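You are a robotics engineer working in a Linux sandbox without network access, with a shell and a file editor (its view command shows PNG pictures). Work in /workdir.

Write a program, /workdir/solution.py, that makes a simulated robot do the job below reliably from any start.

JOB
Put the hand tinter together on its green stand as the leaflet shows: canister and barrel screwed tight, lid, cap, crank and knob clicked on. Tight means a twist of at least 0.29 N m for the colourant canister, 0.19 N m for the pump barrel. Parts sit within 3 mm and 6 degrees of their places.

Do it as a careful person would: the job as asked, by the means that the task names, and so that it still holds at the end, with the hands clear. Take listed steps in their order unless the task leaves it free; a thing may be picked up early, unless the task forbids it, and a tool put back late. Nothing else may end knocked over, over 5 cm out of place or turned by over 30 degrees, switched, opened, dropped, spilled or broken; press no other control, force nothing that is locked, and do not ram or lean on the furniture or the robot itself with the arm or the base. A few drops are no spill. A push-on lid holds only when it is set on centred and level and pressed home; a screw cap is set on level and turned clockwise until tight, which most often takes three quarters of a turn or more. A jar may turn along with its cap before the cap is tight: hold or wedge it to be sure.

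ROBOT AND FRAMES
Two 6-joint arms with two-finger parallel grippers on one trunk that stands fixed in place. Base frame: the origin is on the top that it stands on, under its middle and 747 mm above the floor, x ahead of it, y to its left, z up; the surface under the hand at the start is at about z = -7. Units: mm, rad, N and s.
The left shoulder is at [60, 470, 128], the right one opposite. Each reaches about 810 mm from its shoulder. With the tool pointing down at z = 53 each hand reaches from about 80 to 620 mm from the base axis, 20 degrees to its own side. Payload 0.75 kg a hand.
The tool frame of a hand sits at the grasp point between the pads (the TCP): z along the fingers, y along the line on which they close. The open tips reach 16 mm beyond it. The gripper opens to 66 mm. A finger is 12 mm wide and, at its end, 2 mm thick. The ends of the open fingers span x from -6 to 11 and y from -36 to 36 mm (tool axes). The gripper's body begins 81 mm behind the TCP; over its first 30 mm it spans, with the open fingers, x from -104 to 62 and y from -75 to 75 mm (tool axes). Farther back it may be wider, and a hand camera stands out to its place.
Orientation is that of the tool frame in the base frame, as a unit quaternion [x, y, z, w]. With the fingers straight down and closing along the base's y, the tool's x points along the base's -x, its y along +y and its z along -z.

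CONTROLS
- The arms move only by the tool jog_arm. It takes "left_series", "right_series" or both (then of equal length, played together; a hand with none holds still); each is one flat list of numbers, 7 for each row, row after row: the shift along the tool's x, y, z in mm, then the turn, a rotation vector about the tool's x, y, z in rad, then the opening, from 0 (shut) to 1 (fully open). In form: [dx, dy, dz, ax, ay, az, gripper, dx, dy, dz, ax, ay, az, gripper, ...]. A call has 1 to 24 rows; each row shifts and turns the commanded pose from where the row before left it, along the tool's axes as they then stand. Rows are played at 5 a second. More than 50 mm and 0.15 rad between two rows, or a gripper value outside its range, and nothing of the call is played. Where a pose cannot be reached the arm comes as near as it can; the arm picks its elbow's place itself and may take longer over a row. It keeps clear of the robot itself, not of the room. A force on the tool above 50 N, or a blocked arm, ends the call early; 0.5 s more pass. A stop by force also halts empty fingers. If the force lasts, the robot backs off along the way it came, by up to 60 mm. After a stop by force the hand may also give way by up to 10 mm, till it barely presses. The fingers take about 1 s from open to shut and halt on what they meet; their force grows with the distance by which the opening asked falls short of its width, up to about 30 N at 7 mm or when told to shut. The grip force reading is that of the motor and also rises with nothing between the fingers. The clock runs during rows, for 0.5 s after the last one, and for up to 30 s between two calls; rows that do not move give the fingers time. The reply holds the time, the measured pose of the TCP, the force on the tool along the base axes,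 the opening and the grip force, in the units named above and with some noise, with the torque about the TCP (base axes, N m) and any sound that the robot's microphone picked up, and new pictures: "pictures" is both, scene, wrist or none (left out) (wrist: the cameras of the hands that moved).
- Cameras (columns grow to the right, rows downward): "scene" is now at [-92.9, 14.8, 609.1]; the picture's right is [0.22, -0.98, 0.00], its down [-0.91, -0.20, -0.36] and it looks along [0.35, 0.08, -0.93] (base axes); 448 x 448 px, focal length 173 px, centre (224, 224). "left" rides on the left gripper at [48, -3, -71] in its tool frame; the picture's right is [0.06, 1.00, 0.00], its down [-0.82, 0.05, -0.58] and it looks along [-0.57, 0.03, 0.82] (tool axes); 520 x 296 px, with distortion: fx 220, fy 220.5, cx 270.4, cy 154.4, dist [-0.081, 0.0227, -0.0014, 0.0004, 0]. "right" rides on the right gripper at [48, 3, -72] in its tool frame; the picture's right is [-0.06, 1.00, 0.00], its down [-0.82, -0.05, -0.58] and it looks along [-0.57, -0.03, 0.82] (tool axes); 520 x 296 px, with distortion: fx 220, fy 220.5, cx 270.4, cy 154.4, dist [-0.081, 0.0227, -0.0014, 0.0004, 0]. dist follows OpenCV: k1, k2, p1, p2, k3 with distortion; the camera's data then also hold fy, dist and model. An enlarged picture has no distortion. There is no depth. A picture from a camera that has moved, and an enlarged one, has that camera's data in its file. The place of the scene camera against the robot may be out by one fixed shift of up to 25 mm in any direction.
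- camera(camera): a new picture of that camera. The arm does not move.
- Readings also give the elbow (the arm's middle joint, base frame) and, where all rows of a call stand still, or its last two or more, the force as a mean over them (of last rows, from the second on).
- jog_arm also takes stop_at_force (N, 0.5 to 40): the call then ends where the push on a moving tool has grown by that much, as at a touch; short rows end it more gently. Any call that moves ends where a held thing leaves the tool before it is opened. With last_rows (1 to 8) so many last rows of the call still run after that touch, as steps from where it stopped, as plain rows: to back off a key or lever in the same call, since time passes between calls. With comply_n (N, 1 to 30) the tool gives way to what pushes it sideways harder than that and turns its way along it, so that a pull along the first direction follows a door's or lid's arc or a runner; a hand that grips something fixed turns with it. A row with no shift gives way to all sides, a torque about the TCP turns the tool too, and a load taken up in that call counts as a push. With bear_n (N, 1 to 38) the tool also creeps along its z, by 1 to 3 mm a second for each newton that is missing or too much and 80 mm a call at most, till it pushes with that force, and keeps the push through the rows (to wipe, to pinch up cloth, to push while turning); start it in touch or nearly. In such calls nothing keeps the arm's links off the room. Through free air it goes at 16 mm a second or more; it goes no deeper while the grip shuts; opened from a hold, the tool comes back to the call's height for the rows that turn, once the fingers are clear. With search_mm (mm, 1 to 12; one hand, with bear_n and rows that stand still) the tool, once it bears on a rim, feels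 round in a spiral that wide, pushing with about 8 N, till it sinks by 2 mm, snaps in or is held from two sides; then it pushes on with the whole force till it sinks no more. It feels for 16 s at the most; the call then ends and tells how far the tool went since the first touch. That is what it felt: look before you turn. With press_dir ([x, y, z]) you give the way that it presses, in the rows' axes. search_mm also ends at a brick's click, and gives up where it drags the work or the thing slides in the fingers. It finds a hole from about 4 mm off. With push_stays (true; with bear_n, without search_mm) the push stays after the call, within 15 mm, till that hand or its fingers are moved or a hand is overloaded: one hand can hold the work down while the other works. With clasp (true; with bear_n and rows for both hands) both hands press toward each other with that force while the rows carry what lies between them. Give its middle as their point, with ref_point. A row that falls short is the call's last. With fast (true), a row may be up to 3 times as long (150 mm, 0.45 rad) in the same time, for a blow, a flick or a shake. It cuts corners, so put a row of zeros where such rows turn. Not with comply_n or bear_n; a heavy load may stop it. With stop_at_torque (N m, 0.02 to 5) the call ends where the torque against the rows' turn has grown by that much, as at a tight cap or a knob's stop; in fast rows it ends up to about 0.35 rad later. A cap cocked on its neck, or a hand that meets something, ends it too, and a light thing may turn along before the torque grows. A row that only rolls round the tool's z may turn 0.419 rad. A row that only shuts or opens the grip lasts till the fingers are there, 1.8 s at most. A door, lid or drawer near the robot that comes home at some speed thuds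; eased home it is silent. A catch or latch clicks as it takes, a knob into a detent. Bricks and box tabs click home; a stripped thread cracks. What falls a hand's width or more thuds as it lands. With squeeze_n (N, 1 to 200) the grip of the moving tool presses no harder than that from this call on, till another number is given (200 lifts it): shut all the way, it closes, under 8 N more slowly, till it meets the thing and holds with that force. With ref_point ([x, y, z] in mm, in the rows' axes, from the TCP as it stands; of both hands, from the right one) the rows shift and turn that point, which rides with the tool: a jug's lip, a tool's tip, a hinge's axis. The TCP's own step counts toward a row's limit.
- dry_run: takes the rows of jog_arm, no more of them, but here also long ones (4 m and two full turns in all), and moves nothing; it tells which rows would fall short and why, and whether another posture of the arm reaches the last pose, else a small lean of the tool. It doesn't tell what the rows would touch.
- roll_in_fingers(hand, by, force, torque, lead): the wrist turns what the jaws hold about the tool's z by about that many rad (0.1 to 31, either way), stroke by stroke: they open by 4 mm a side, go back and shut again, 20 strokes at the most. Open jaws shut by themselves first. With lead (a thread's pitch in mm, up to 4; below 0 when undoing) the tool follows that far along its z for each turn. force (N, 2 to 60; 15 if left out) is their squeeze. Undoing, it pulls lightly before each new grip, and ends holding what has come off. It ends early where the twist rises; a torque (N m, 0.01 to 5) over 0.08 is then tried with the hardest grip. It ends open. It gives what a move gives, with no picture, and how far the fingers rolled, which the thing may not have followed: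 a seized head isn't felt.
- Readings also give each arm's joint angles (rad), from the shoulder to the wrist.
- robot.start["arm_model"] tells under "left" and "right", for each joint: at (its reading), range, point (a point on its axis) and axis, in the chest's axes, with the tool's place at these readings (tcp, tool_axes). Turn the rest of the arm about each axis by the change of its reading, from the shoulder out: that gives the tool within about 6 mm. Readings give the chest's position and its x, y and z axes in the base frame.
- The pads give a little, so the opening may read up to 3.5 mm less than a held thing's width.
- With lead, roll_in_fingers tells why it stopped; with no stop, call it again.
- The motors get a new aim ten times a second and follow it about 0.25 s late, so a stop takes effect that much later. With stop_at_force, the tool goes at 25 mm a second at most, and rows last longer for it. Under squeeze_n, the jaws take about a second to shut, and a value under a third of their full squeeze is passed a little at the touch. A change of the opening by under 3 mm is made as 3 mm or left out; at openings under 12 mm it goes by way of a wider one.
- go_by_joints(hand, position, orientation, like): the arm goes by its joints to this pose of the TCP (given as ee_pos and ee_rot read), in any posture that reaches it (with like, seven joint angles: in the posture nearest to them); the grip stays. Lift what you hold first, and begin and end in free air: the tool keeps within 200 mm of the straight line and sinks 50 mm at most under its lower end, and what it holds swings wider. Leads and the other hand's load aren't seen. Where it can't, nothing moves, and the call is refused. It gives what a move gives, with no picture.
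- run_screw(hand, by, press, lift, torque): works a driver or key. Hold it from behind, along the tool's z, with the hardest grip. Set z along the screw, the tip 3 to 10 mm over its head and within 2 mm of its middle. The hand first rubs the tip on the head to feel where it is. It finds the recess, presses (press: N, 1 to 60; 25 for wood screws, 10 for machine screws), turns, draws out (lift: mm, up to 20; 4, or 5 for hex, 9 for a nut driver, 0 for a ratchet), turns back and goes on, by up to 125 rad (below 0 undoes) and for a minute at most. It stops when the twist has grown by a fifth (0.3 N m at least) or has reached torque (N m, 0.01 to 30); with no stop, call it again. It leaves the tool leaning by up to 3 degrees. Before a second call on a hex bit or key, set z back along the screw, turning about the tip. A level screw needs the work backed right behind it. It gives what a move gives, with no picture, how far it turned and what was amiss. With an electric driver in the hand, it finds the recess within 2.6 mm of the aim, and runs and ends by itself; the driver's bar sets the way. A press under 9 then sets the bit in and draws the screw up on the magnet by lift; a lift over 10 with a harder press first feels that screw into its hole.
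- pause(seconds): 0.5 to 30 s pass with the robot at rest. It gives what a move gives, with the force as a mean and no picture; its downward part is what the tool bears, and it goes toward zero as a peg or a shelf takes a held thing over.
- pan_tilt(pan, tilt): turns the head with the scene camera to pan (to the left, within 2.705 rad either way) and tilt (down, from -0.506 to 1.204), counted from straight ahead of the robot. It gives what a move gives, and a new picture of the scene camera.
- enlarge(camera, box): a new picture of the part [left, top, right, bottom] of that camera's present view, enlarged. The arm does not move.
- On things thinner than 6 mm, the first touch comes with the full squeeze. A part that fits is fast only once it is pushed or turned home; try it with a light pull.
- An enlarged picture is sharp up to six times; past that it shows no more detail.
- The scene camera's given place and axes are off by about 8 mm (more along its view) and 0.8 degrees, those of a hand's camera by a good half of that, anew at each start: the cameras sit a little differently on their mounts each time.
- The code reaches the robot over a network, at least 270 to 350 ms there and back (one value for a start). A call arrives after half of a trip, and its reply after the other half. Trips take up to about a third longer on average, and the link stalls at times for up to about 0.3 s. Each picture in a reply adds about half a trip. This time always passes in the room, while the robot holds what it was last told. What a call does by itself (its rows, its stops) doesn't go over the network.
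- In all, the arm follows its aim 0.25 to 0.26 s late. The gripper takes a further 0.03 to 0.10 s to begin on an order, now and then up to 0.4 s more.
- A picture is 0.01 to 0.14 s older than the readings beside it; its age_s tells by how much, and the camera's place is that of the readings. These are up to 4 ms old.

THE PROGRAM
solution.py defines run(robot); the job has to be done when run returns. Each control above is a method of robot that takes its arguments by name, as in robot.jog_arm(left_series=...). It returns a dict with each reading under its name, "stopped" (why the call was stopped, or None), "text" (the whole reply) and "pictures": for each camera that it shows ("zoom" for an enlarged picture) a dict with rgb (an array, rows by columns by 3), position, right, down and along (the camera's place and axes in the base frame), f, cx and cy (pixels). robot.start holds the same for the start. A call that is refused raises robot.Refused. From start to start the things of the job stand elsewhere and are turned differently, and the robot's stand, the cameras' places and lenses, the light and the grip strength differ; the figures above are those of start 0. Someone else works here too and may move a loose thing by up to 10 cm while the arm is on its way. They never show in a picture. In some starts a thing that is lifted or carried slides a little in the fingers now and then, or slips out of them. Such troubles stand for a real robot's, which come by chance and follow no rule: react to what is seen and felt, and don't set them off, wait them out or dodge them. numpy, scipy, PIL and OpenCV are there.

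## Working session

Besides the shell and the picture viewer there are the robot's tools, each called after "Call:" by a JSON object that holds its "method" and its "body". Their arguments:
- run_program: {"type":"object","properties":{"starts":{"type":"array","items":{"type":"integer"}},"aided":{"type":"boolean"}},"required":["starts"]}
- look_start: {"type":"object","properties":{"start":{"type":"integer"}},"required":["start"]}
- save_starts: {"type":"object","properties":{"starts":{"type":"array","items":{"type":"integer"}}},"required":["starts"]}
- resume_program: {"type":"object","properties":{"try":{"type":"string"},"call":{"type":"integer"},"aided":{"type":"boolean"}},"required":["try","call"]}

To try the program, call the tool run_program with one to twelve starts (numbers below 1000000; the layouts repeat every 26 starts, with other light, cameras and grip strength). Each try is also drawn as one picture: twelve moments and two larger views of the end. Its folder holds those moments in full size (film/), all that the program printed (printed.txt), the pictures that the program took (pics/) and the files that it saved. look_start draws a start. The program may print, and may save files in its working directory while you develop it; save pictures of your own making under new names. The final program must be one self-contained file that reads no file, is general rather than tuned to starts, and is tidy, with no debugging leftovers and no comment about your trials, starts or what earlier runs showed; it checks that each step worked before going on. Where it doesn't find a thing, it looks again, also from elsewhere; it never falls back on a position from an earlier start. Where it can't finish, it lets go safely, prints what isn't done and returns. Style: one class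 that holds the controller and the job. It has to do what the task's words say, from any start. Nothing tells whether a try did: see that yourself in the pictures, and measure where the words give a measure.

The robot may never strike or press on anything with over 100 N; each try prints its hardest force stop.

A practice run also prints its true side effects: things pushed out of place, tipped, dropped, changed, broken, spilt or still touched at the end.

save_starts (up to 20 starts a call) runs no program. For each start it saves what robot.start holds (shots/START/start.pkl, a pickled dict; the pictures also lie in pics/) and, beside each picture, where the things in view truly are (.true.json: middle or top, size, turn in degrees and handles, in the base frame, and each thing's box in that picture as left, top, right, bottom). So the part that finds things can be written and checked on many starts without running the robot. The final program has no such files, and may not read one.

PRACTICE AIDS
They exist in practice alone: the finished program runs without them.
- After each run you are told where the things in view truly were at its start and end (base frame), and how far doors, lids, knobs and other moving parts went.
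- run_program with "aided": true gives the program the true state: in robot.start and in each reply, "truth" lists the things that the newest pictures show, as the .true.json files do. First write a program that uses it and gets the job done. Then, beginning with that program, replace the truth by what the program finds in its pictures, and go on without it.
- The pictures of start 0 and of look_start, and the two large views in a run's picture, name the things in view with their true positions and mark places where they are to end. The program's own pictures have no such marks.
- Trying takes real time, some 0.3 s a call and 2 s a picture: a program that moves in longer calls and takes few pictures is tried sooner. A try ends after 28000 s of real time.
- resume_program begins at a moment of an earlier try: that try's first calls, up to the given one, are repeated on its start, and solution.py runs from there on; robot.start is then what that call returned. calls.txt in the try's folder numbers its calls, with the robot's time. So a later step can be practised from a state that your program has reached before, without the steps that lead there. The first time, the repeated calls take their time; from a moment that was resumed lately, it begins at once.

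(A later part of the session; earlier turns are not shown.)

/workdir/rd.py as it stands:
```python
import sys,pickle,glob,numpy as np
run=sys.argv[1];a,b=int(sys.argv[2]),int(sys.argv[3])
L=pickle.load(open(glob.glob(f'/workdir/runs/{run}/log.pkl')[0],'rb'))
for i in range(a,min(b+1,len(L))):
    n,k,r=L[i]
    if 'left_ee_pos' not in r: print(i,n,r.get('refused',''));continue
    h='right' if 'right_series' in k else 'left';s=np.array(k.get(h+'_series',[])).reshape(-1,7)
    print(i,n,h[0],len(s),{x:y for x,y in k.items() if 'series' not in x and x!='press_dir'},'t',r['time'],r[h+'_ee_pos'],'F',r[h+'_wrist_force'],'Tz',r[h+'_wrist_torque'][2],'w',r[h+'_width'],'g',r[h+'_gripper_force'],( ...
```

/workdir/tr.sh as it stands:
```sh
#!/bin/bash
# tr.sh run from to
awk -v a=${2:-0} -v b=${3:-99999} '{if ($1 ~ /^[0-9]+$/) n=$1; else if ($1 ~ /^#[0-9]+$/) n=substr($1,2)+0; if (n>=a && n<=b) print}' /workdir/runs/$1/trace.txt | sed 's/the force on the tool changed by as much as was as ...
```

```bash
cd /workdir; cmp solution.py good_067.py && echo restored; grep -n -E 'STEP|^[a-zA-Z]' runs/068_start5021/trace.txt | cut -c1-160 | head -60; ls runs/068_start5021 | head -30
```

```text
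restored
7:  60 t174 STEP seal 194s
19:While fitting the seal: it slipped out of the fingers
20: 124 t292 STEP seal 328s
36: 170 t356 STEP canister 402s
50: 246 t503 STEP paddle 579s
60: 307 t589 STEP lid 681s
74: 370 t675 STEP crank 789s
84:While fitting the crank: it slipped out of the fingers
86: 395 t751 STEP crank 894s
144:While fitting the crank: no hand can get at it
145: 553 t1246 STEP crank 1479s
184:While fitting the crank: it is not to be seen
185: 682 t1626 STEP crank 1912s
238:While fitting the crank: no hand can get at it
239: 894 t2184 STEP crank 2578s
320:While fitting the crank: it is not to be seen
321:1233 t3180 STEP crank 3895s
400:While fitting the crank: it is not to be seen
401:1554 t4074 STEP crank 5012s
474:While fitting the crank: it is not to be seen
475:1796 t4805 STEP crank 5906s
512:While fitting the crank: no hand can get at it
513:Giving up: fitting the crank failed. Not done: crank, valve, barrel, plunger, lining up the crank.
calls.txt
film
film.png
log.pkl
pics
printed.txt
solution.py
states.pkl
trace.txt
v0060_survey.jpg
v0068_look.jpg
v0072_look.jpg
v0084_load.jpg
v0125_inspect.jpg
v0129_inspect.jpg
v0134_look.jpg
v0138_look.jpg
v0149_load.jpg
v0167_inspect.jpg
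v0170_inspect.jpg
v0175_look.jpg
v0179_look.jpg
v0193_load.jpg
v0210_inspect.jpg
v0246_inspect.jpg
v0251_look.jpg
v0255_look.jpg
v0268_load.jpg
v0307_inspect.jpg
v0313_look.jpg
```

```bash
cd /workdir; ./tr.sh 068_start5021 365 430; sed -n '368,400p' runs/068_start5021/calls.txt | cut -c1-200
```

```text
 366 t668 settle 1 [ 0.2 0. -6. ] [ 1. -1. -6.1] land [-39.9 -0.4]
 #368 heard: snap F [-2.0, 2.5, 17.1] Tz -0.04 w 30.6 {'bear_n': 15}
 370 t675 STEP crank 789s
 370 t675 plan left via [405.1 433.5] z0.0 -38.3 7.1s
 370 t675 plan -0.8 left via [405.1 433.5] z0.0 -42.7 7.1s
 370 t675 plan 0.8 left via [405.1 433.5] z0.0 -42.8 7.0s
 376 t705 look crank r0.85 moved [ 0.3 0.9 -0. ] tilt 90 sunk -0.3
 376 t705 plan left via [405.1 433.5] z0.0 -27.7 6.9s
 380 t715 look crank r0.90 moved [-0.1 -0.4 0.1] tilt 90 sunk -0.1
 380 t715 plan left via [405.1 433.5] z0.0 -27.3 6.9s
 389 t736 take left score -27.3 slant 70 site 13 w 21.0 [ 86.4 139.5 17.7]
 #392 the held thing left the tool heard: thud F [0.6, -1.5, 0.9] Tz -0.04 w 0.0 
While fitting the crank: it slipped out of the fingers
 #393 heard: thud, thud F [-1.5, 0.7, -1.8] Tz 0.03 w 12.0 
 395 t751 STEP crank 894s
 395 t751 search crank
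 402 t756 survey scene {'crank': None, 'valve': 0.95, 'barrel': 0.58, 'plunger': 0.89}
 417 t756 survey scene {'crank': None, 'valve': 0.94, 'barrel': 0.85, 'plunger': 0.9}
 421 t797 survey left {'crank': 0.58}
 421 t797 plan left via [314.9 376.5] z0.0 -47.0 5.8s
 421 t797 plan -0.8 left via [314.9 376.5] z0.0 -50.0 5.8s
 421 t797 plan 0.8 left via [314.9 376.5] z0.0 -53.6 6.0s
 427 t830 survey left {'crank': None}
 427 t830 look crank LOST
 427 t830 search crank
368 671.5 s jog_arm
369 672.6 s go_by_joints
370 674.6 s jog_arm
371 696.2 s dry_run
372 696.6 s dry_run
373 697.6 s jog_arm
374 702.7 s jog_arm
375 705.0 s jog_arm
376 705.4 s enlarge
377 713.3 s dry_run
378 713.7 s dry_run
379 715.4 s jog_arm
380 715.7 s enlarge
381 723.7 s dry_run
382 724.1 s dry_run
383 725.9 s jog_arm
384 727.6 s jog_arm
385 728.8 s jog_arm
386 730.1 s jog_arm
387 731.3 s jog_arm
388 732.6 s jog_arm
389 736.0 s jog_arm
390 739.6 s jog_arm
391 743.3 s jog_arm
392 746.4 s jog_arm
393 747.7 s jog_arm
394 748.8 s go_by_joints
395 751.0 s jog_arm
396 755.8 s jog_arm
397 756.1 s enlarge
398 756.7 s enlarge
399 757.2 s enlarge
400 757.8 s enlarge
```

```bash
cd /workdir; ./py rd.py 068_start5021 376 398 | cut -c1-220; ls runs/068_start5021 | grep -E '^v03[6-9]|^v04[0-2]'
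```

```text
376 enlarge 
377 dry_run 
378 dry_run 
379 jog_arm l 4 {} t 715.4 [100.8, 135.7, 65.1] F [-0.1, -1.6, 1.9] Tz 0.05 w 30.0 g 0.1 
380 enlarge 
381 dry_run 
382 dry_run 
383 jog_arm l 5 {'stop_at_force': 22.0} t 725.9 [97.0, 140.2, 48.3] F [1.4, -0.6, 2.4] Tz -0.08 w 30.0 g 0.1 
384 jog_arm l 4 {'stop_at_force': 22.0} t 727.6 [93.4, 142.6, 36.2] F [-0.9, -0.1, 1.9] Tz -0.05 w 30.0 g 0.1 
385 jog_arm l 2 {'stop_at_force': 22.0} t 728.8 [91.8, 145.4, 28.7] F [0.3, -0.9, 2.8] Tz 0.02 w 30.0 g 0.1 
386 jog_arm l 2 {'stop_at_force': 22.0} t 730.1 [90.4, 147.4, 23.6] F [0.1, -1.3, 1.8] Tz -0.06 w 30.0 g 0.1 
387 jog_arm l 2 {'stop_at_force': 22.0} t 731.3 [90.3, 148.6, 18.9] F [0.5, -1.8, 1.9] Tz -0.02 w 30.0 g 0.0 
388 jog_arm l 1 {'squeeze_n': 200} t 732.6 [90.1, 148.7, 18.6] F [0.9, -1.7, 3.1] Tz -0.07 w 21.0 g 33.8 
389 jog_arm l 10 {'stop_at_force': 27.0} t 736.0 [90.2, 146.7, 64.8] F [0.0, 0.2, -1.8] Tz -0.04 w 21.0 g 33.2 
390 jog_arm l 13 {} t 739.6 [118.0, 193.2, 329.4] F [0.0, 0.4, -2.8] Tz -0.07 w 21.0 g 32.8 
391 jog_arm l 14 {} t 743.3 [330.6, 382.7, 323.4] F [2.3, -1.6, 3.1] Tz 0.06 w 21.0 g 32.8 
392 jog_arm l 14 {} t 746.4 [404.6, 411.7, 97.0] F [0.6, -1.5, 0.9] Tz -0.04 w 0.0 g 25.6 the held thing left the tool
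393 jog_arm l 1 {} t 747.7 [404.5, 411.8, 96.4] F [-1.5, 0.7, -1.8] Tz 0.03 w 12.0 g 0.1 
394 go_by_joints l 0 {'hand': 'left', 'position': [408.08189219071994, 410.4925360219361, 104.55099125190549], 'like': [0.3189098708850671, 0.1835082476307398, 0.0, 1.7949830403369649, -0.2718378183040647, 1.376844100097
395 jog_arm l 7 {} t 751.0 [412.1, 396.0, 145.3] F [0.2, -0.2, -3.6] Tz 0.04 w 12.0 g 0.0 
396 jog_arm l 19 {} t 755.8 [220.8, 559.0, 329.6] F [1.2, 0.1, 3.7] Tz -0.03 w 12.0 g 0.1 
397 enlarge 
398 enlarge 
v0360_inspect.jpg
v0376_look.jpg
v0380_look.jpg
v0402_survey.jpg
v0417_survey.jpg
v0421_survey.jpg
v0427_look.jpg
v0427_survey.jpg
```

View /workdir/runs/068_start5021/film.png

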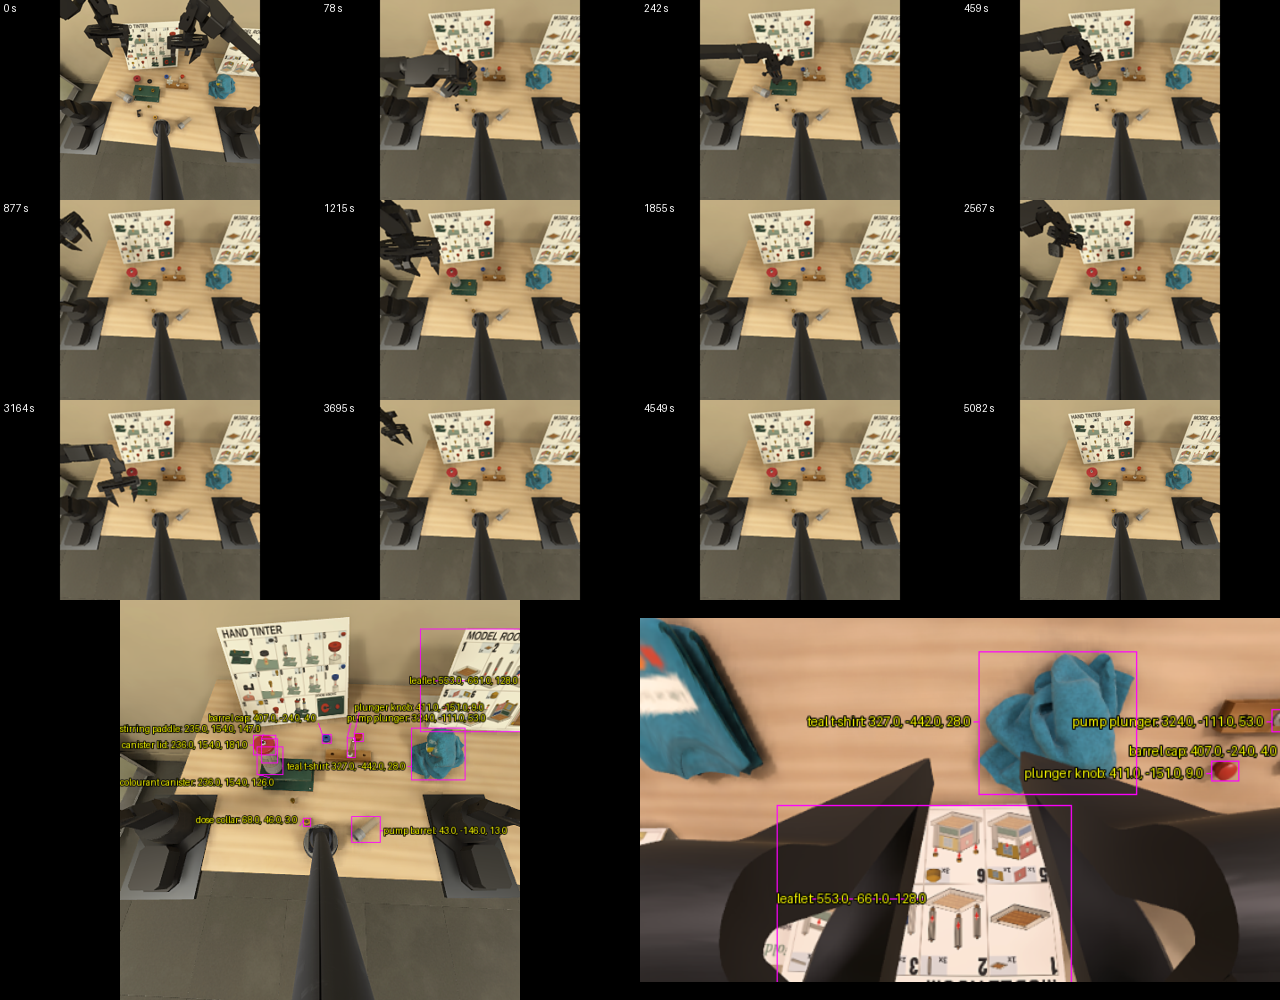

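```bash
cd /workdir; cat parts/f_control.py
```

```text
# ---------------------------------------------------------------- calibration

# What is measured at each start: for each arm six joint offsets and six errors of its camera's
# mount, six errors of the scene camera, and the stand's x, y, z and heading.
SLOTS = {'left': np.arange(12), 'right': np.arange(12, 24), 'scene': np.arange(24, 30), 'stand': np.arange(30, 34)}
ARM_DOUBT = np.r_[np.array([1, 0.6, 0.6, 2, 2, 2.5]) * DEG, 4, 4, 4, [0.5 * DEG] * 3]
DOUBT = np.r_[ARM_DOUBT, ARM_DOUBT, 15, 15, 22, [0.8 * DEG] * 3, 1e3, 1e3, 5, 10]
NOMINAL = np.r_[np.zeros(32), -5, 0]


def true_poses(shot, errors):
    """Where the camera, and the tool that it rides on, were for a picture."""
    own = errors[SLOTS[shot.camera]]
    camera = shot.given @ twist(own[-6:])
    if shot.camera == 'scene':
        return camera, None
    correction = forward(shot.camera, shot.q + own[:6]) @ inv(forward(shot.camera, shot.q))
    return correction @ camera, correction @ shot.tool


def stand_pose(errors):
    x, y, z, heading = errors[SLOTS['stand']]
    return shift(x, y, z) @ turn(Z, heading)


def adjusted(errors, free, evidence):
    """The errors that best explain the edges seen of the stand and the fingers."""
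    def misfit(values):
        guess = errors.copy()
        guess[free] = values
        parts = [((guess - NOMINAL) / DOUBT)[free]]
        for shot, solids, edges in evidence:
            camera, tool = true_poses(shot, guess)
            world = apply(stand_pose(guess) if solids is STAND else tool, edges.points)
            pixels = project(Record(pose=camera, f=edges.f, centre=edges.centre), world)
            error = ((pixels - edges.targets) * edges.normals).sum(1) / 0.6
            parts.append(error / (1 + (error / 2) ** 2) ** 0.25 * np.sqrt(edges.weight * min(1, 40 / len(error))))
        return np.concatenate(parts)
    result = errors.copy()
    result[free] = least_squares(misfit, errors[free], x_scale='jac', ftol=1e-5).x
    return result


# ---------------------------------------------------------------- the controller and the job

NEAR, FAR, HOVER = 50.0, 110.0, 24.0  # from where the hand looks before it grips, and before it inserts
POISE = 4.5  # from where it takes aim
AIMS = np.mgrid[-4:4.1:0.25, -4:4.1:0.25, :1].reshape(3, -1).T  # where a hole may be, round where it is seen
SOFT_SQUEEZE, FULL_SQUEEZE = 3, 200
TURNS, LEAD = 6 * np.pi, 1 / np.pi  # both threads: three turns of 2 mm
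SCREW_GRIPS = {'canister': (56, 85, 20), 'barrel': (30, 80, FULL_SQUEEZE)}  # width, height of the tips, squeeze
ATTEMPTS = 8
DEAD_BAND = np.array([1, 1.2, 1.2, 1.5, 1.5, 6]) / 1000
STEERING = np.array([3, 3, 3, 0.03, 0.03, 0.03])
BUMP = 22.0


class Mishap(Exception):
    """Something went wrong that another attempt may put right."""


class Assembler:
    """Drives both arms. The left one assembles; the right one brings what is beyond its reach."""

    def __init__(self, robot):
        self.robot, self.reading = robot, robot.start
        self.troubles = (Mishap, robot.Refused, ValueError, LookupError, cv2.error)
        self.errors, self.bias = NOMINAL.copy(), np.zeros(3)
        self.hands, self.gains = {}, dict.fromkeys(('scene', *SIDES), np.ones(3))
        for side in SIDES:
            q = joints_in(self.reading, side)
            self.hands[side] = Record(command=q - lag(q, 0), sag=np.zeros(6), drag=np.zeros(6),
                                      mount=inv(forward(side, q)) @ given_pose(robot.start['pictures'][side]),
                                      opening=WIDEST, load=None)
        self.table = Record(height=NOMINAL[32], rim=None)
        self.trunk = [body(POLE, np.eye(4))] + [body(ARM_FOOT, shift(*SHOULDER[side][:2], 0)) for side in SIDES]
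        self.furniture, self.limits, self.rack, self.loose, self.mounted = [], [], [], {}, {}
        self.last_seen, self.false_places, self.bad_grasps, self.bad_bearings = {}, [], [], []
        self.clicked = self.tight = self.brought = self.in_vain = False
        self.random = np.random.default_rng(0)

    # ------------------------------------------------------------ state

    def joints(self, side):
        return joints_in(self.reading, side) + self.offsets(side)

    def offsets(self, side):
        return self.errors[SLOTS[side][:6]]

    def read_tool(self, side):
        return frame(forward(side, joints_in(self.reading, side))[:3, :3], self.reading[side + '_ee_pos'])

    def tool(self, side):
        read = forward(side, joints_in(self.reading, side))
        return forward(side, self.joints(side)) @ inv(read) @ self.read_tool(side)

    def mount(self, side):
        return self.hands[side].mount @ twist(self.errors[SLOTS[side][6:]])

    def foot_height(self, side):
        return (self.tool(side) @ self.hands[side].load.pose)[2, 3]

    def on_stand(self, x, height):
        return shift(*self.bias) @ stand_pose(self.errors) @ shift(x, 0, height)

    def fixed(self):
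        return [*self.trunk, *self.furniture, *self.rack, *self.mounted.values()]

    def obstacles(self, but=None):
        return self.fixed() + [part for name, part in self.loose.items() if name != but]

    def reaches(self, side, q):
        return np.all((q - self.offsets(side) > JOINT_LOW) & (q - self.offsets(side) < JOINT_HIGH), -1)

    def room(self, side, q, opening=None, but=None):
        """For each posture, the least gap between the arm with its load and anything else."""
        hand = self.hands[side]
        at_tool = hand_balls(self.reading[side + '_width'] if opening is None else opening)
        if hand.load:
            at_tool = np.vstack([at_tool, placed(hand.load.pose, skin(hand.load.solids))])
        gaps, valid = np.full(len(q), -np.inf), self.reaches(side, q)
        balls = arm_balls(side, q[valid], at_tool)
        above = (balls[..., 2] - balls[..., 3]).min(-1) - self.table.height
        gaps[valid] = np.minimum(clearance(balls, self.obstacles(but) + self.limits), above)
        return gaps

    # ------------------------------------------------------------ motion

    def take_in(self, side, reading):
        """Keep the reply to a move. Tells whether a stop that was asked for came."""
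        hand, self.reading, stopped = self.hands[side], reading, reading['stopped'] or ''
        self.clicked |= bool(re.search('heard:.*(snap|click)', reading['text']))
        if stopped or 'short by' in reading['text']:
            hand.command = None
        if hand.load and ('left the tool' in stopped or reading[side + '_width'] < hand.load.width / 2):
            self.last_seen[hand.load.name], hand.load = self.tool(side)[:3, 3], None
            raise Mishap('it slipped out of the fingers')
        if 'passed its limit' in stopped or 'blocked' in stopped:
            raise Mishap('the hand met something')
        return bool(stopped)

    def jog(self, side, rows, **options):
        """Play rows of six numbers. Tells whether a stop that was asked for came."""
        series = np.c_[rows, np.full(len(rows), self.hands[side].opening / WIDEST)]
        calls = [{side + '_series': series[first:first + 24].ravel().tolist()} for first in range(0, len(series), 24)]
        return any(self.take_in(side, self.robot.jog_arm(**call, **options)) for call in calls)

    def command_for(self, side, q, way):
        """The command that brings the joints to a posture when they come the given way."""
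        hand = self.hands[side]
        return q - self.offsets(side) - lag(q, way) - hand.sag + way * hand.drag

    def anchor(self, side):
        """Rows count from the commanded pose. Where a stop has left that unknown, command a known one."""
        hand = self.hands[side]
        if hand.command is None:
            command = self.command_for(side, self.joints(side), 0)
            pose = forward(side, command)
            try:
                self.take_in(side, self.robot.go_by_joints(
                    hand=side, position=pose[:3, 3].tolist(), like=np.insert(command * JOINT_SIGN[side], 2, 0).tolist(),
                    orientation=Rotation.from_matrix(pose[:3, :3]).as_quat().tolist()))
            except self.robot.Refused:
                command = joints_in(self.reading, side)
            hand.command = command

    def follow(self, side, path, free=False, **options):
        """Move through some postures, commanding each joint ahead by what it will lag.

        A move that ends in free air teaches how far that was off.
        """
        hand = self.hands[side]
        if np.isnan(path).any():
            raise Mishap('a pose is out of reach')
        self.anchor(side)
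        start = last = self.joints(side)
        way, poses = np.zeros(6), [forward(side, hand.command)]
        for q in path:
            moves = abs(q - last) > DEAD_BAND
            way, last = np.where(moves, np.sign(q - last), way), np.where(moves, q, last)
            hand.command = self.command_for(side, last, way)
            poses.extend(between(poses[-1], forward(side, hand.command), 45, 0.145))
        stopped = self.jog(side, [untwist(inv(a) @ b) for a, b in zip(poses, poses[1:])], **options)
        if free and hand.command is not None:
            q = self.joints(side)
            way = np.where(way, way, np.sign(q - start) * (abs(q - start) > 2 * DEAD_BAND))
            surprise = np.clip(self.command_for(side, q, way) - hand.command, -0.015, 0.015) * abs(way)
            hand.sag = np.clip(hand.sag + 0.45 * surprise, -0.035, 0.035)
            hand.drag = np.clip(hand.drag - 0.15 * way * surprise, -0.003, 0.008)
        return stopped

    def glide(self, side, goal, step=10.0, **options):
        """Move the tool along a straight line."""
        return self.follow(side, inverse(side, between(self.tool(side), goal, step)), **options)

    def come_down(self, side, goal, **options):
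        """Come to a pose from above, in ever shorter moves."""
        return any(self.glide(side, shift(0, 0, above) @ goal, 4, free=True, **options) for above in (12, 5, 0))

    def rock(self, side, drop):
        """Lower the hand by the shoulder alone, so that it keeps to one arc however the joints stick."""
        step = np.eye(6)[1] * drop / norm((self.tool(side)[:3, 3] - SHOULDER[side])[:2])
        self.follow(side, self.joints(side) + np.outer((0.5, 1), step))

    def relax(self, side):
        self.follow(side, self.joints(side)[None])

    def take_aim(self, side, foot, target, free):
        """Hover with a point of the tool's frame where rocking will lower it on a target. Returns where it will land."""
        for count in range(10):
            q, gap = self.joints(side), target - apply(self.tool(side), foot)
            rates = np.array([1e3 * apply(forward(side, q + d) - forward(side, q), foot) for d in 1e-3 * np.eye(6)])
            miss = gap - rates[1] * gap[2] / rates[1, 2]
            if norm(miss) < 0.45 + 0.05 * count or count == (9 if free else 2):
                return target - miss
            joints = max(([1, 3, 4], [1, 0, 4], [1, 0, 3]),
                         key=lambda j: abs(np.linalg.det(rates[j])) * (0.4 if 0 in j else 1))
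            change = np.linalg.solve(rates[joints].T, gap)
            change[0] += POISE / rates[1, 2]
            change[0] *= abs(change[0] * rates[1, 2]) > 1.8
            q[joints] += np.clip(change, -0.04, 0.04)
            self.follow(side, q[None], free)

    def leg(self, side, start, end, step):
        """Postures on the straight way between two, with the tool's steps about so long."""
        tools = forward(side, np.linspace(start, end, 9))
        length = max(norm(np.diff(tools[:, :3, 3], axis=0), axis=1).max(),
                     250 * max(map(angle_between, tools, tools[1:]))) * 8
        return np.linspace(start, end, int(length / step) + 2)

    def route(self, side, end):
        """The corners of a free way to a posture."""
        start = self.joints(side)
        margin = 1e-3 + np.zeros(6)
        start = np.clip(start, JOINT_LOW + self.offsets(side) + margin, JOINT_HIGH + self.offsets(side) - margin)
        first, last = self.room(side, np.array([start, end]))
        if last < -2:
            raise Mishap('there is no room for the hand')

        def raised(q, height):
            tool = forward(side, q)
            inward = unit((SHOULDER[side] - tool[:3, 3]) * (1, 1, 0))
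            options = inverse(side, np.array([shift(*height * Z + back * inward) @ tool for back in (0, 40, 90)]))
            return list(options[self.reaches(side, options)][:1])

        def tucked(out):
            folded = inverse(side, shift(*SHOULDER[side] + (out, 0, 200)) @ pointing(0))
            return [np.r_[q[0], folded[1:5], q[5]] for q in (start, end)]

        def detours():
            yield []
            rise = forward(side, end)[2, 3] - forward(side, start)[2, 3]
            for extra in (0, 50, 110, 180):
                yield raised((start + end) / 2, abs(rise) / 2 + extra + 20)
                yield raised(start, max(rise, 0) + extra) + raised(end, max(-rise, 0) + extra)
            for out, up in product((290, 210), (0, 60, 150)):
                yield raised(start, up) + tucked(out) + raised(end, up)
            for _ in range(150):
                share, (up, over, down) = self.random.random(6), self.random.random(3) * (150, 250, 150)
                middle = start + (end - start) * share + self.random.normal(0, 0.25, 6)
                yield raised(start, up) + raised(middle, over) + raised(end, down)
                leaving, coming = self.random.normal((start, end), 0.15)
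                yield [leaving, *tucked(210 + over / 3), coming]

        best = (-np.inf, None)
        for count, corners in enumerate(detours()):
            corners = [start, *corners, end]
            path = np.vstack([self.leg(side, a, b, 12)[1:] for a, b in zip(corners, corners[1:])])
            gone = 12 * np.arange(len(path))
            wanted = np.minimum(np.minimum(first + 0.1 * gone, last + 0.1 * gone[::-1]) - 1, 22)
            spare = ((self.room(side, path) - wanted) / np.maximum(wanted, 4)).min()
            best = max(best, (spare, corners), key=lambda b: b[0])
            if best[0] > -0.01 * min(count, 60):
                return best[1]
        raise Mishap('there is no free way')

    def travel(self, side, goal):
        """Move through free air to a tool pose."""
        corners = self.route(side, inverse(side, goal))
        for start, end in zip(corners, corners[1:]):
            if abs(end - start).max() > 0.003:
                shares = np.linspace(0, 1, len(self.leg(side, start, end, 24)) + 1)[1:, None]
                self.follow(side, start + (end - start) * (shares - np.sin(2 * np.pi * shares) / 16))
        if norm(self.tool(side)[:3, 3] - goal[:3, 3]) > 25:
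            raise Mishap('the arm fell short')

    def grip(self, side, opening, **options):
        self.hands[side].opening = opening
        self.jog(side, np.zeros((1, 6)), **options)

    def bear(self, side, force, rows, goal):
        """Press straight down with a force, for the time of some rows.

        The push bends the arm aside, so the rows steer the tool back over a goal and to its attitude.
        """
        tool = self.tool(side)
        gap = np.clip(untwist(inv(tool) @ shift(0, 0, (tool - goal)[2, 3]) @ goal), -STEERING, STEERING)
        self.jog(side, np.r_[np.tile(gap / 3, (3, 1)), np.zeros((rows - 3, 6))],
                 bear_n=force, press_dir=(-tool[2, :3]).tolist())
        self.hands[side].command = None

    def allows(self, side, goal):
        """Whether the robot lets the hand come so near to its own body."""
        self.anchor(side)
        command = self.command_for(side, inverse(side, goal), 0)
        row = untwist(inv(forward(side, self.hands[side].command)) @ shift(0, 0, -5) @ forward(side, command))
        text = self.robot.dry_run(**{side + '_series': [*row.tolist(), 1]})['text']
        return not ('body' in text and 'no clear posture' in text)

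    def withdraw(self, side):
        """Draw the hand back along its fingers or upward, whichever has more room."""
        tool = self.tool(side)
        goals = [goal for d in (NEAR, NEAR / 2) for goal in (tool @ shift(0, 0, -d), shift(0, 0, d) @ tool)]
        rooms = [min(self.room(side, inverse(side, between(tool, goal, 6))).min(), 0) for goal in goals]
        if np.isfinite(max(rooms)):
            self.glide(side, goals[np.argmax(rooms)], 8)

    def park(self, side):
        if norm(self.tool(side)[:3, 3] - PARKED[side][:3, 3]) > 60:
            self.travel(side, PARKED[side])

    def call_on(self, side):
        """Clear the other arm away."""
        self.park(SIDES[side == 'left'])
```

```bash
cd /workdir; cat parts/h_job.py | head -330
```

```text
    # ------------------------------------------------------------ choosing a grasp

    def ease(self, side, name, pose, rise, aside=0.0):
        """How well each grasp of a part at a pose can be come to, and left upward by rise.

        The open fingers stand aside by a share of their play.
        """
        grasps = grasps_of(name)
        tools = pose @ grasps.tools
        tools[:, :, 3] += tools[:, :, 1] * (aside * (grasps.opening - grasps.width) / 2)[:, None]
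        index = np.flatnonzero((tools[:, 2, 2] < -0.3) & (abs(tools[:, 2, 1]) < 0.55))
        tools = tools[index]
        q = inverse(side, np.array([tools, tools @ shift(0, 0, -20), tools @ shift(0, 0, -NEAR),
                                    shift(0, 0, min(rise / 2, 25)) @ tools, shift(0, 0, rise) @ tools]))
        score, others = np.full(len(index), -np.inf), self.obstacles(name) + self.limits
        for opening in np.unique(grasps.opening):
            some = np.flatnonzero(self.reaches(side, q).all(0) & (grasps.opening[index] == opening))
            balls = arm_balls(side, q[:, some], hand_balls(opening))
            above, slim = balls[..., 2] - balls[..., 3] - self.table.height, balls[..., 3] < 11
            high = np.where(slim, above - min(self.sunk(name, pose), 0) > 1.2, above > 4).all((0, 2))
            some, balls = some[high], balls[:, high]
            if len(some):
                slim = balls[0, 0, :, 3] < 11
                tips = clearance(balls[:, :, slim], others, 8).min(0)
                rest = clearance(balls[:, :, ~slim], others, 16).min(0)
                trunk = clearance(placed(tools[some], hand_balls(opening)), self.trunk, 50)
                score[some] = np.where((tips > 1) & (rest > 1),
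                                       1.5 * (tips - 8) + 0.8 * (rest - 16) - (50 - trunk) ** 3 / 1500, -np.inf)
        score -= awkwardness(q).max(0) + 8 * abs(tools[:, 2, 1]) + 6 * abs(aside)
        for bad, near, cost in self.bad_grasps:
            score[(norm((tools - bad)[:, :3, 3], axis=1) < near) & (angle_between(tools, bad) < near * DEG)] -= cost
        good = score > -np.inf
        return Record(side=side, pose=pose, rise=rise, index=index[good], tools=tools[good], score=score[good], q=q[0, good])

    def sunk(self, name, pose):
        """The height of a part's lowest point over the table; below zero by the error of measurement."""
        return apply(pose, corners_of(SHAPES[name]))[:, 2].min() - self.table.height

    def carry(self, name, here, there):
        """The best way to take a part from one pose to another in one grip."""
        grasps = grasps_of(name)
        if not len(here.index) or not len(there.index):
            return Record(score=-np.inf)
        start = here.score - grasps.cost[here.index] - 1.5 * np.sqrt(abs(here.q - self.joints(here.side)).max(1))
        total = start[:, None] + there.score - 0.5 * abs(here.q[:, None] - there.q).max(2)
        total[grasps.key[here.index, None] != grasps.key[there.index]] = -np.inf
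        i, j = np.unravel_index(total.argmax(), total.shape)
        first, second = here.index[i], there.index[j]
        return Record(score=total[i, j], name=name, side=here.side, rise=here.rise, goal=there.pose, direct=False,
                      tool=here.tools[i], grasp=grasps.tools[second], width=grasps.width[first],
                      opening=grasps.opening[first])

    def plan(self, step, favoured, aside):
        """How to move a part next: to its place, or to a spot where it can be gripped better."""
        name, pose = step.name, self.loose[step.name].pose
        entry = self.on_stand(step.x, step.entry)[:3, 3] - pose[:3, 3]
        rise = max(45, entry[2] + 12) if norm(entry[:2]) < 30 else 45
        home = self.ease('left', name, self.on_stand(step.x, step.rest), step.entry - step.rest + HOVER)
        here = [self.ease('left', name, pose, rise, aside)]
        best = self.carry(name, here[0], home)
        best.direct = True
        best.score += 10 * (favoured == 'left')
        if best.score < -20 or favoured == 'right':
            here = [h for h in (*here, self.ease('right', name, pose, rise, aside)) if len(h.index)]
            for spot in self.free_spots(name) if here else []:
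                for (stage, onward), h in product(self.stages(name, spot, home), here):
                    option = self.carry(name, h, stage if h.side == 'left' else self.ease('right', name, stage.pose, 45))
                    option.score += onward / 2 - 6 - 3 * (stage.pose[2, 2] < 0.9) + 10 * (h.side == favoured)
                    best = max(best, option, key=lambda o: o.score)
        return best

    def stages(self, name, spot, home):
        """The ways to set a part down on a spot, each with how well it gets home from there."""
        stages = [self.ease('left', name, shift(*spot) @ rest, 45) for rest in set_downs(name)]
        onward = [max(self.carry(name, stage, home).score, -150) for stage in stages]
        regrips = np.array([[self.carry(name, first, second).score - 15 for second in stages] for first in stages])
        for _ in range(2):
            onward = np.maximum(onward, (regrips + onward).max(1))
        return list(zip(stages, onward))

    def allowed_plan(self, step, favoured):
        """The best plan that the robot allows, if any. In a tight spot one finger may have to hug the part."""
        for _ in range(10):
            plans = [self.plan(step, favoured, 0.0)]
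            if plans[0].score < -30:
                plans += [self.plan(step, favoured, aside) for aside in (-0.8, 0.8)]
            plan = max(plans, key=lambda other: other.score)
            if plan.score == -np.inf:
                break
            if all(self.allows(plan.side, plan.tool @ shift(0, 0, -back)) for back in (0, NEAR)):
                return plan
            self.bad_grasps += [(plan.tool, 10, np.inf), (plan.tool, 25, 5)]
        return None

    def free_spots(self, name):
        """A few open places on the table, between the part and the stand."""
        points = np.array([(x, y, self.table.height) for x in range(120, 480, 30) for y in range(-150, 480, 30)])
        room = np.minimum(gap_to(self.obstacles(name), points + 10 * Z, 110), [inset(self.table, p) - 30 for p in points])
        merit = room - 0.08 * norm(points - self.last_seen[name], axis=1)
        merit[room < size_of(SHAPES[name]) / 2 + 5] = -np.inf
        chosen = []
        while len(chosen) < 5 and merit.max() > -np.inf:
            chosen.append(points[merit.argmax()])
            merit[norm(points - chosen[-1], axis=1) < 100] = -np.inf
        return chosen

    # ------------------------------------------------------------ handling

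    def reach_for(self, step):
        """Bring a hand before a part, looking at it on the way, and return the plan that still holds."""
        name, looked, hopeless = step.name, None, 0
        for count in range(9):
            if name not in self.loose:
                self.search(name)
                looked = None
            plan = self.allowed_plan(step, looked)
            if plan:
                side, before, far = plan.side, plan.tool @ shift(0, 0, -NEAR), plan.tool @ shift(0, 0, -FAR)
                left = untwist(inv(self.tool(side)) @ before)
                if looked == side and norm(left[:3]) < 12 + 2 * count and norm(left[3:]) < 0.3:
                    return plan
                self.bad_grasps.append((plan.tool, 30, 8))
                self.call_on(side)
                if self.hands[side].opening != plan.opening:
                    self.grip(side, plan.opening)
                self.travel(side, far if looked != side and self.room(side, inverse(side, far[None]))[0] > 10 else before)
            else:
                hopeless += 1
                side = hopeless < 3 and self.peek(self.loose[name].place[None], np.ones(1))[0]
                if not side:
                    self.false_places.append((name, self.loose.pop(name).place, 0.15))
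                    raise Mishap('no hand can get at it')
            expected = self.loose[name].place
            self.look_over(side, name, looked == side)
            if plan and name in self.loose and norm(self.loose[name].place - expected) < 30:
                self.bad_grasps.pop()
            looked = side
        raise Mishap('its place stays unsure')

    def take(self, plan):
        side, hand = plan.side, self.hands[plan.side]
        if hand.opening != plan.opening:
            self.grip(side, plan.opening)
        self.bad_grasps.append((plan.tool, 25, 5))
        self.reach_in(side, plan.tool)
        self.grip(side, 0, squeeze_n=SOFT_SQUEEZE if plan.name in SOFT else FULL_SQUEEZE)
        place = self.loose.pop(plan.name).place
        if not (-9.5 if plan.name in SOFT else -5) < self.reading[side + '_width'] - plan.width < 2:
            self.false_places.append((plan.name, place, 0.08))
            raise Mishap('the grip missed')
        off = inv(self.tool(side)) @ plan.tool
        pose, site = off @ inv(plan.grasp), apply(off, PADS)
        pose = nudged(pose, site, np.r_[-site[1] * Y, pose[1, 2] * np.cross(Y, pose[:3, 2])])  # the pads square it up
        hand.load = Record(name=plan.name, solids=SHAPES[plan.name], width=plan.width, opening=plan.opening, pose=pose)
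        if self.glide(side, shift(0, 0, plan.rise) @ self.tool(side), 5, stop_at_force=BUMP + 5):
            raise Mishap('it is caught')
        self.bad_grasps.pop()

    def reach_in(self, side, tool):
        """Bring the open fingers round something, moving along them."""
        for back, allowed in ((32, 25), (18, 25), (10, 6), (4, 6), (0, 1.7)):
            goal = tool @ shift(0, 0, -back)
            stopped = self.glide(side, goal, 4, free=back > 15, stop_at_force=BUMP)
            if not stopped and norm((self.tool(side) - goal)[:3, 3]) > allowed:
                stopped = self.glide(side, goal, stop_at_force=BUMP)
            if stopped or norm((self.tool(side) - goal)[:3, 3]) > max(allowed, 6):
                raise Mishap('the fingers met something')

    def check_load(self, side, view):
        """Measure how the part lies between the fingers: it may have slid or swung."""
        load, tool = self.hands[side].load, self.tool(side)
        kind, local = KINDS[load.name], Record(**vars(view))
        local.pose, local.hidden_by = inv(tool) @ view.pose, [body(view.shot.fingers, np.eye(4))]
        others = [body(b.solids, inv(tool) @ b.pose) for b in self.mounted.values()]
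        squash = 1 - (self.reading[side + '_width'] + 0.8) / load.width if load.name in SOFT else 0
        solids = moved(load.solids, frame(np.eye(3) - squash * np.outer(load.pose[1, :3], load.pose[1, :3])))
        least_shown = 0 if kind.is_round else 0.9 * outline(local, body(solids, load.pose), others).shown

        def fit_from(pose):
            fit = refine(local, body(solids, pose), others, [1.8, 0.8, 1.8, 0.02, 0.05, 0.04], 3.5)
            change = fit.pose @ inv(load.pose)
            surprise = np.hypot(norm(apply(change, PADS) - PADS) / 3, angle_between(fit.pose, load.pose) / (4 * DEG))
            fit.rating = (fit.support + fit.all_round) / 2 / kind.usual - 0.06 * np.log(1 + surprise ** 2)
            return fit

        def merit(fit):  # a fit must not gain by hiding a handle behind a finger
            return fit.rating + min(fit.shown, least_shown)

        slides = [s for s in (-16, -11, -7, -3, 0, 3, 7, 12, 17) if abs(s - 4) < max(9, size_of(solids) / 5)]
        starts = [nudged(load.pose, PADS, np.r_[-slide * tool[2, :3] * (1, 0, 1), swing * DEG * Y])
                  for slide, swing in product(slides, (0, -4, 4, -10, 10, -20, 20))]
        fit = max(map(fit_from, starts), key=merit)
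        if not kind.is_round:
            fit = max(fit, *map(fit_from, fit.pose @ turn(Z, np.arange(-20, 21, 4) * DEG)), key=merit)
        if fit.rating < 0.5 or self.reading[side + '_width'] < 0.75 * load.width:
            raise Mishap('it does not lie well between the fingers')
        load.pose = fit.pose
        return fit

    def lower(self, side, pose, caught, rocks=0):
        """Lower the load to a pose, or until it bears on something. Returns the height of its foot.

        The joints are springs, so the length of a step bounds its push. Below caught it may push harder.
        """
        load, stalls = self.hands[side].load, 0
        reached = self.foot_height(side)
        while reached > pose[2, 3] and stalls < (4 if pose[2, 3] + 7 < reached < caught else 2) and not self.clicked:
            if rocks > 0 and stalls < 2:
                self.rock(side, 3 + 1.5 * stalls)
            else:
                self.glide(side, shift(0, 0, reached - pose[2, 3] - 4 - stalls) @ pose @ inv(load.pose), 2.5)
            before, reached = reached, self.foot_height(side)
            stalls, rocks = (stalls + 1, rocks) if before - reached < 1.1 else (0, rocks - 1)
        return reached

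    def let_go(self, side, level=None):
        hand = self.hands[side]
        self.relax(side)
        load, hand.load = hand.load, None
        pose = self.tool(side) @ load.pose
        self.note(load.name, Record(solids=load.solids, pose=pose, level=level, rating=0.0,
                                    place=apply(pose, middle_of(load.solids))))
        self.grip(side, load.opening)
        self.withdraw(side)

    def set_down(self, side, pose):
        """Put the load on the table."""
        load = self.hands[side].load
        self.travel(side, shift(0, 0, 35) @ pose @ inv(load.pose))
        self.check_load(side, self.look(side, apply(self.tool(side) @ load.pose, middle_of(load.solids)), 60))
        self.come_down(side, shift(0, 0, 7) @ pose @ inv(load.pose))
        self.lower(side, shift(0, 0, -2) @ pose, -np.inf)
        self.let_go(side, self.table.height)

    def fetch(self, step):
        """Get a part into the left hand, held so that it can go to its place."""
        for _ in range(5):
            plan = self.reach_for(step)
            self.take(plan)
            if plan.direct:
                return
            self.set_down(plan.side, plan.goal)
        raise Mishap('no good grip was found')

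    # ------------------------------------------------------------ assembling

    def check_base(self, step, view, others):
        """Measure where what a part goes on lies, as this posture of the arm sees it."""
        stand = stand_pose(self.errors)
        solids = [s for name in step.on for s in moved(self.mounted[name].solids, inv(stand) @ self.mounted[name].pose)]
        others = others + [b for name, b in self.mounted.items() if name not in step.on]
        fit = refine(view, body(solids, stand), others, [2, 2, 1.5, 0.002, 0.002, 0.002], 3)
        self.bias = (fit.pose @ shift(step.x, 0, step.rest) - stand @ shift(step.x, 0, step.rest))[:3, 3]
        if fit.support < 0.4:
            self.bias = np.zeros(3)
        return fit

    def insert(self, step):
        """Set the part in the left hand on its place, and let go."""
        load, untried = self.hands['left'].load, np.ones(len(AIMS))
        for _ in range(3):
            self.travel('left', self.on_stand(step.x, step.entry + HOVER) @ inv(load.pose))
            view = self.look_at_column(step, step.entry + HOVER)
            self.check_load('left', view)
            self.check_base(step, view, [body(load.solids, self.tool('left') @ load.pose)])
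            start, end = (self.on_stand(step.x, height) @ inv(load.pose) for height in (step.entry + 5, step.rest))
            self.check_way(start, end)
            self.come_down('left', start)
            if self.feel_in(step, untried):
                self.let_go('left')
                return
            untried **= 0.3
            self.glide('left', shift(0, 0, HOVER - 5) @ start, 5)
        raise Mishap('it does not go in')

    def feel_in(self, step, untried):
        """Lower the load on its place. Where it stands on a rim, lift it and try the next likeliest spot.

        Tells whether it may be let go: it is caught, or else so far down that it cannot fall off.
        """
        entry, caught = self.on_stand(step.x, step.entry)[:3, 3], self.on_stand(step.x, step.caught)[2, 3]
        reached, depth = entry[2], step.caught - 5 if step.name in STIFF else step.rest - 2
        for count in range(6):
            aim = AIMS[np.argmax(untried / (1 + (norm(AIMS, axis=1) / 2) ** 2))]
            foot = self.hands['left'].load.pose[:3, 3]
            landing = self.take_aim('left', foot, np.r_[entry[:2], reached] + aim, free=reached > entry[2] - 2.5)
            reached = self.lower('left', shift(*aim) @ self.on_stand(step.x, depth), caught, rocks=3)
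            if step.name in STIFF:
                reached = self.drive(step, caught)
            if reached < caught or self.clicked or (count == 5 and reached < entry[2] - 20):
                return True
            for tried, sure in ((landing, 0.85), (apply(self.tool('left'), foot), 0.5)):
                untried *= 1 - sure * np.exp(-(norm((entry + AIMS - tried)[:, :2], axis=1) / 1.1) ** 4)
            self.rock('left', -POISE)
        return False

    def drive(self, step, caught):
        """Push a stiff part in, harder while it hardly moves. Returns the height of its foot."""
        load, home = self.hands['left'].load, self.on_stand(step.x, step.home)
        goal, held = home @ inv(load.pose), load.pose
        force, stalls, reached = 9, 0, self.foot_height('left')
        while force < 37 and reached > home[2, 3] - 4 + 5 * stalls:
            self.bear('left', force, 5 if reached > caught - 10 else 8, goal)
            before, reached = reached, self.foot_height('left')
            if reached < caught - 10 <= before:
                self.check_load('left', self.look_at_column(step, step.entry))
            if reached > caught or (inv(held) @ load.pose)[2, 3] > 12:
                break
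            force += 3 * (before - reached < 5)
            stalls += before - reached < 1 and reached < home[2, 3] + 6
            reached = self.foot_height('left')
        return self.foot_height('left')

    def check_way(self, start, end):
        """Make sure that the hand, as it holds the part now, can go from one pose to another."""
        q = inverse('left', between(start, end, 15))
        balls = hand_balls(self.hands['left'].load.opening)
        if not self.reaches('left', q).all() or clearance(arm_balls('left', q, balls), self.obstacles()).min() < -2:
            raise Mishap('it has moved too far between the fingers')

    def look_at_column(self, step, foot):
        low, high = min(foot, step.entry) - 30, max(foot, min(step.entry, step.caught + 30)) + step.height
        low = min(low, step.rest) if step.entry - step.rest < 50 else low
        return self.look_at('left', apply(self.on_stand(step.x, 0), turned('', (36, low), (36, high)).corners))

    def inspect(self, step, heights):
        """Look at a part's place. Tells whether the part stands there, its foot at one of some heights."""
        kind, view = KINDS[step.name], self.look_at_column(step, heights[0])
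        self.check_base(step, view, [body(kind.solids, self.on_stand(step.x, heights[0]))])
        place, others = self.on_stand(step.x, 0), [b for name, b in self.mounted.items() if name != step.name]
```

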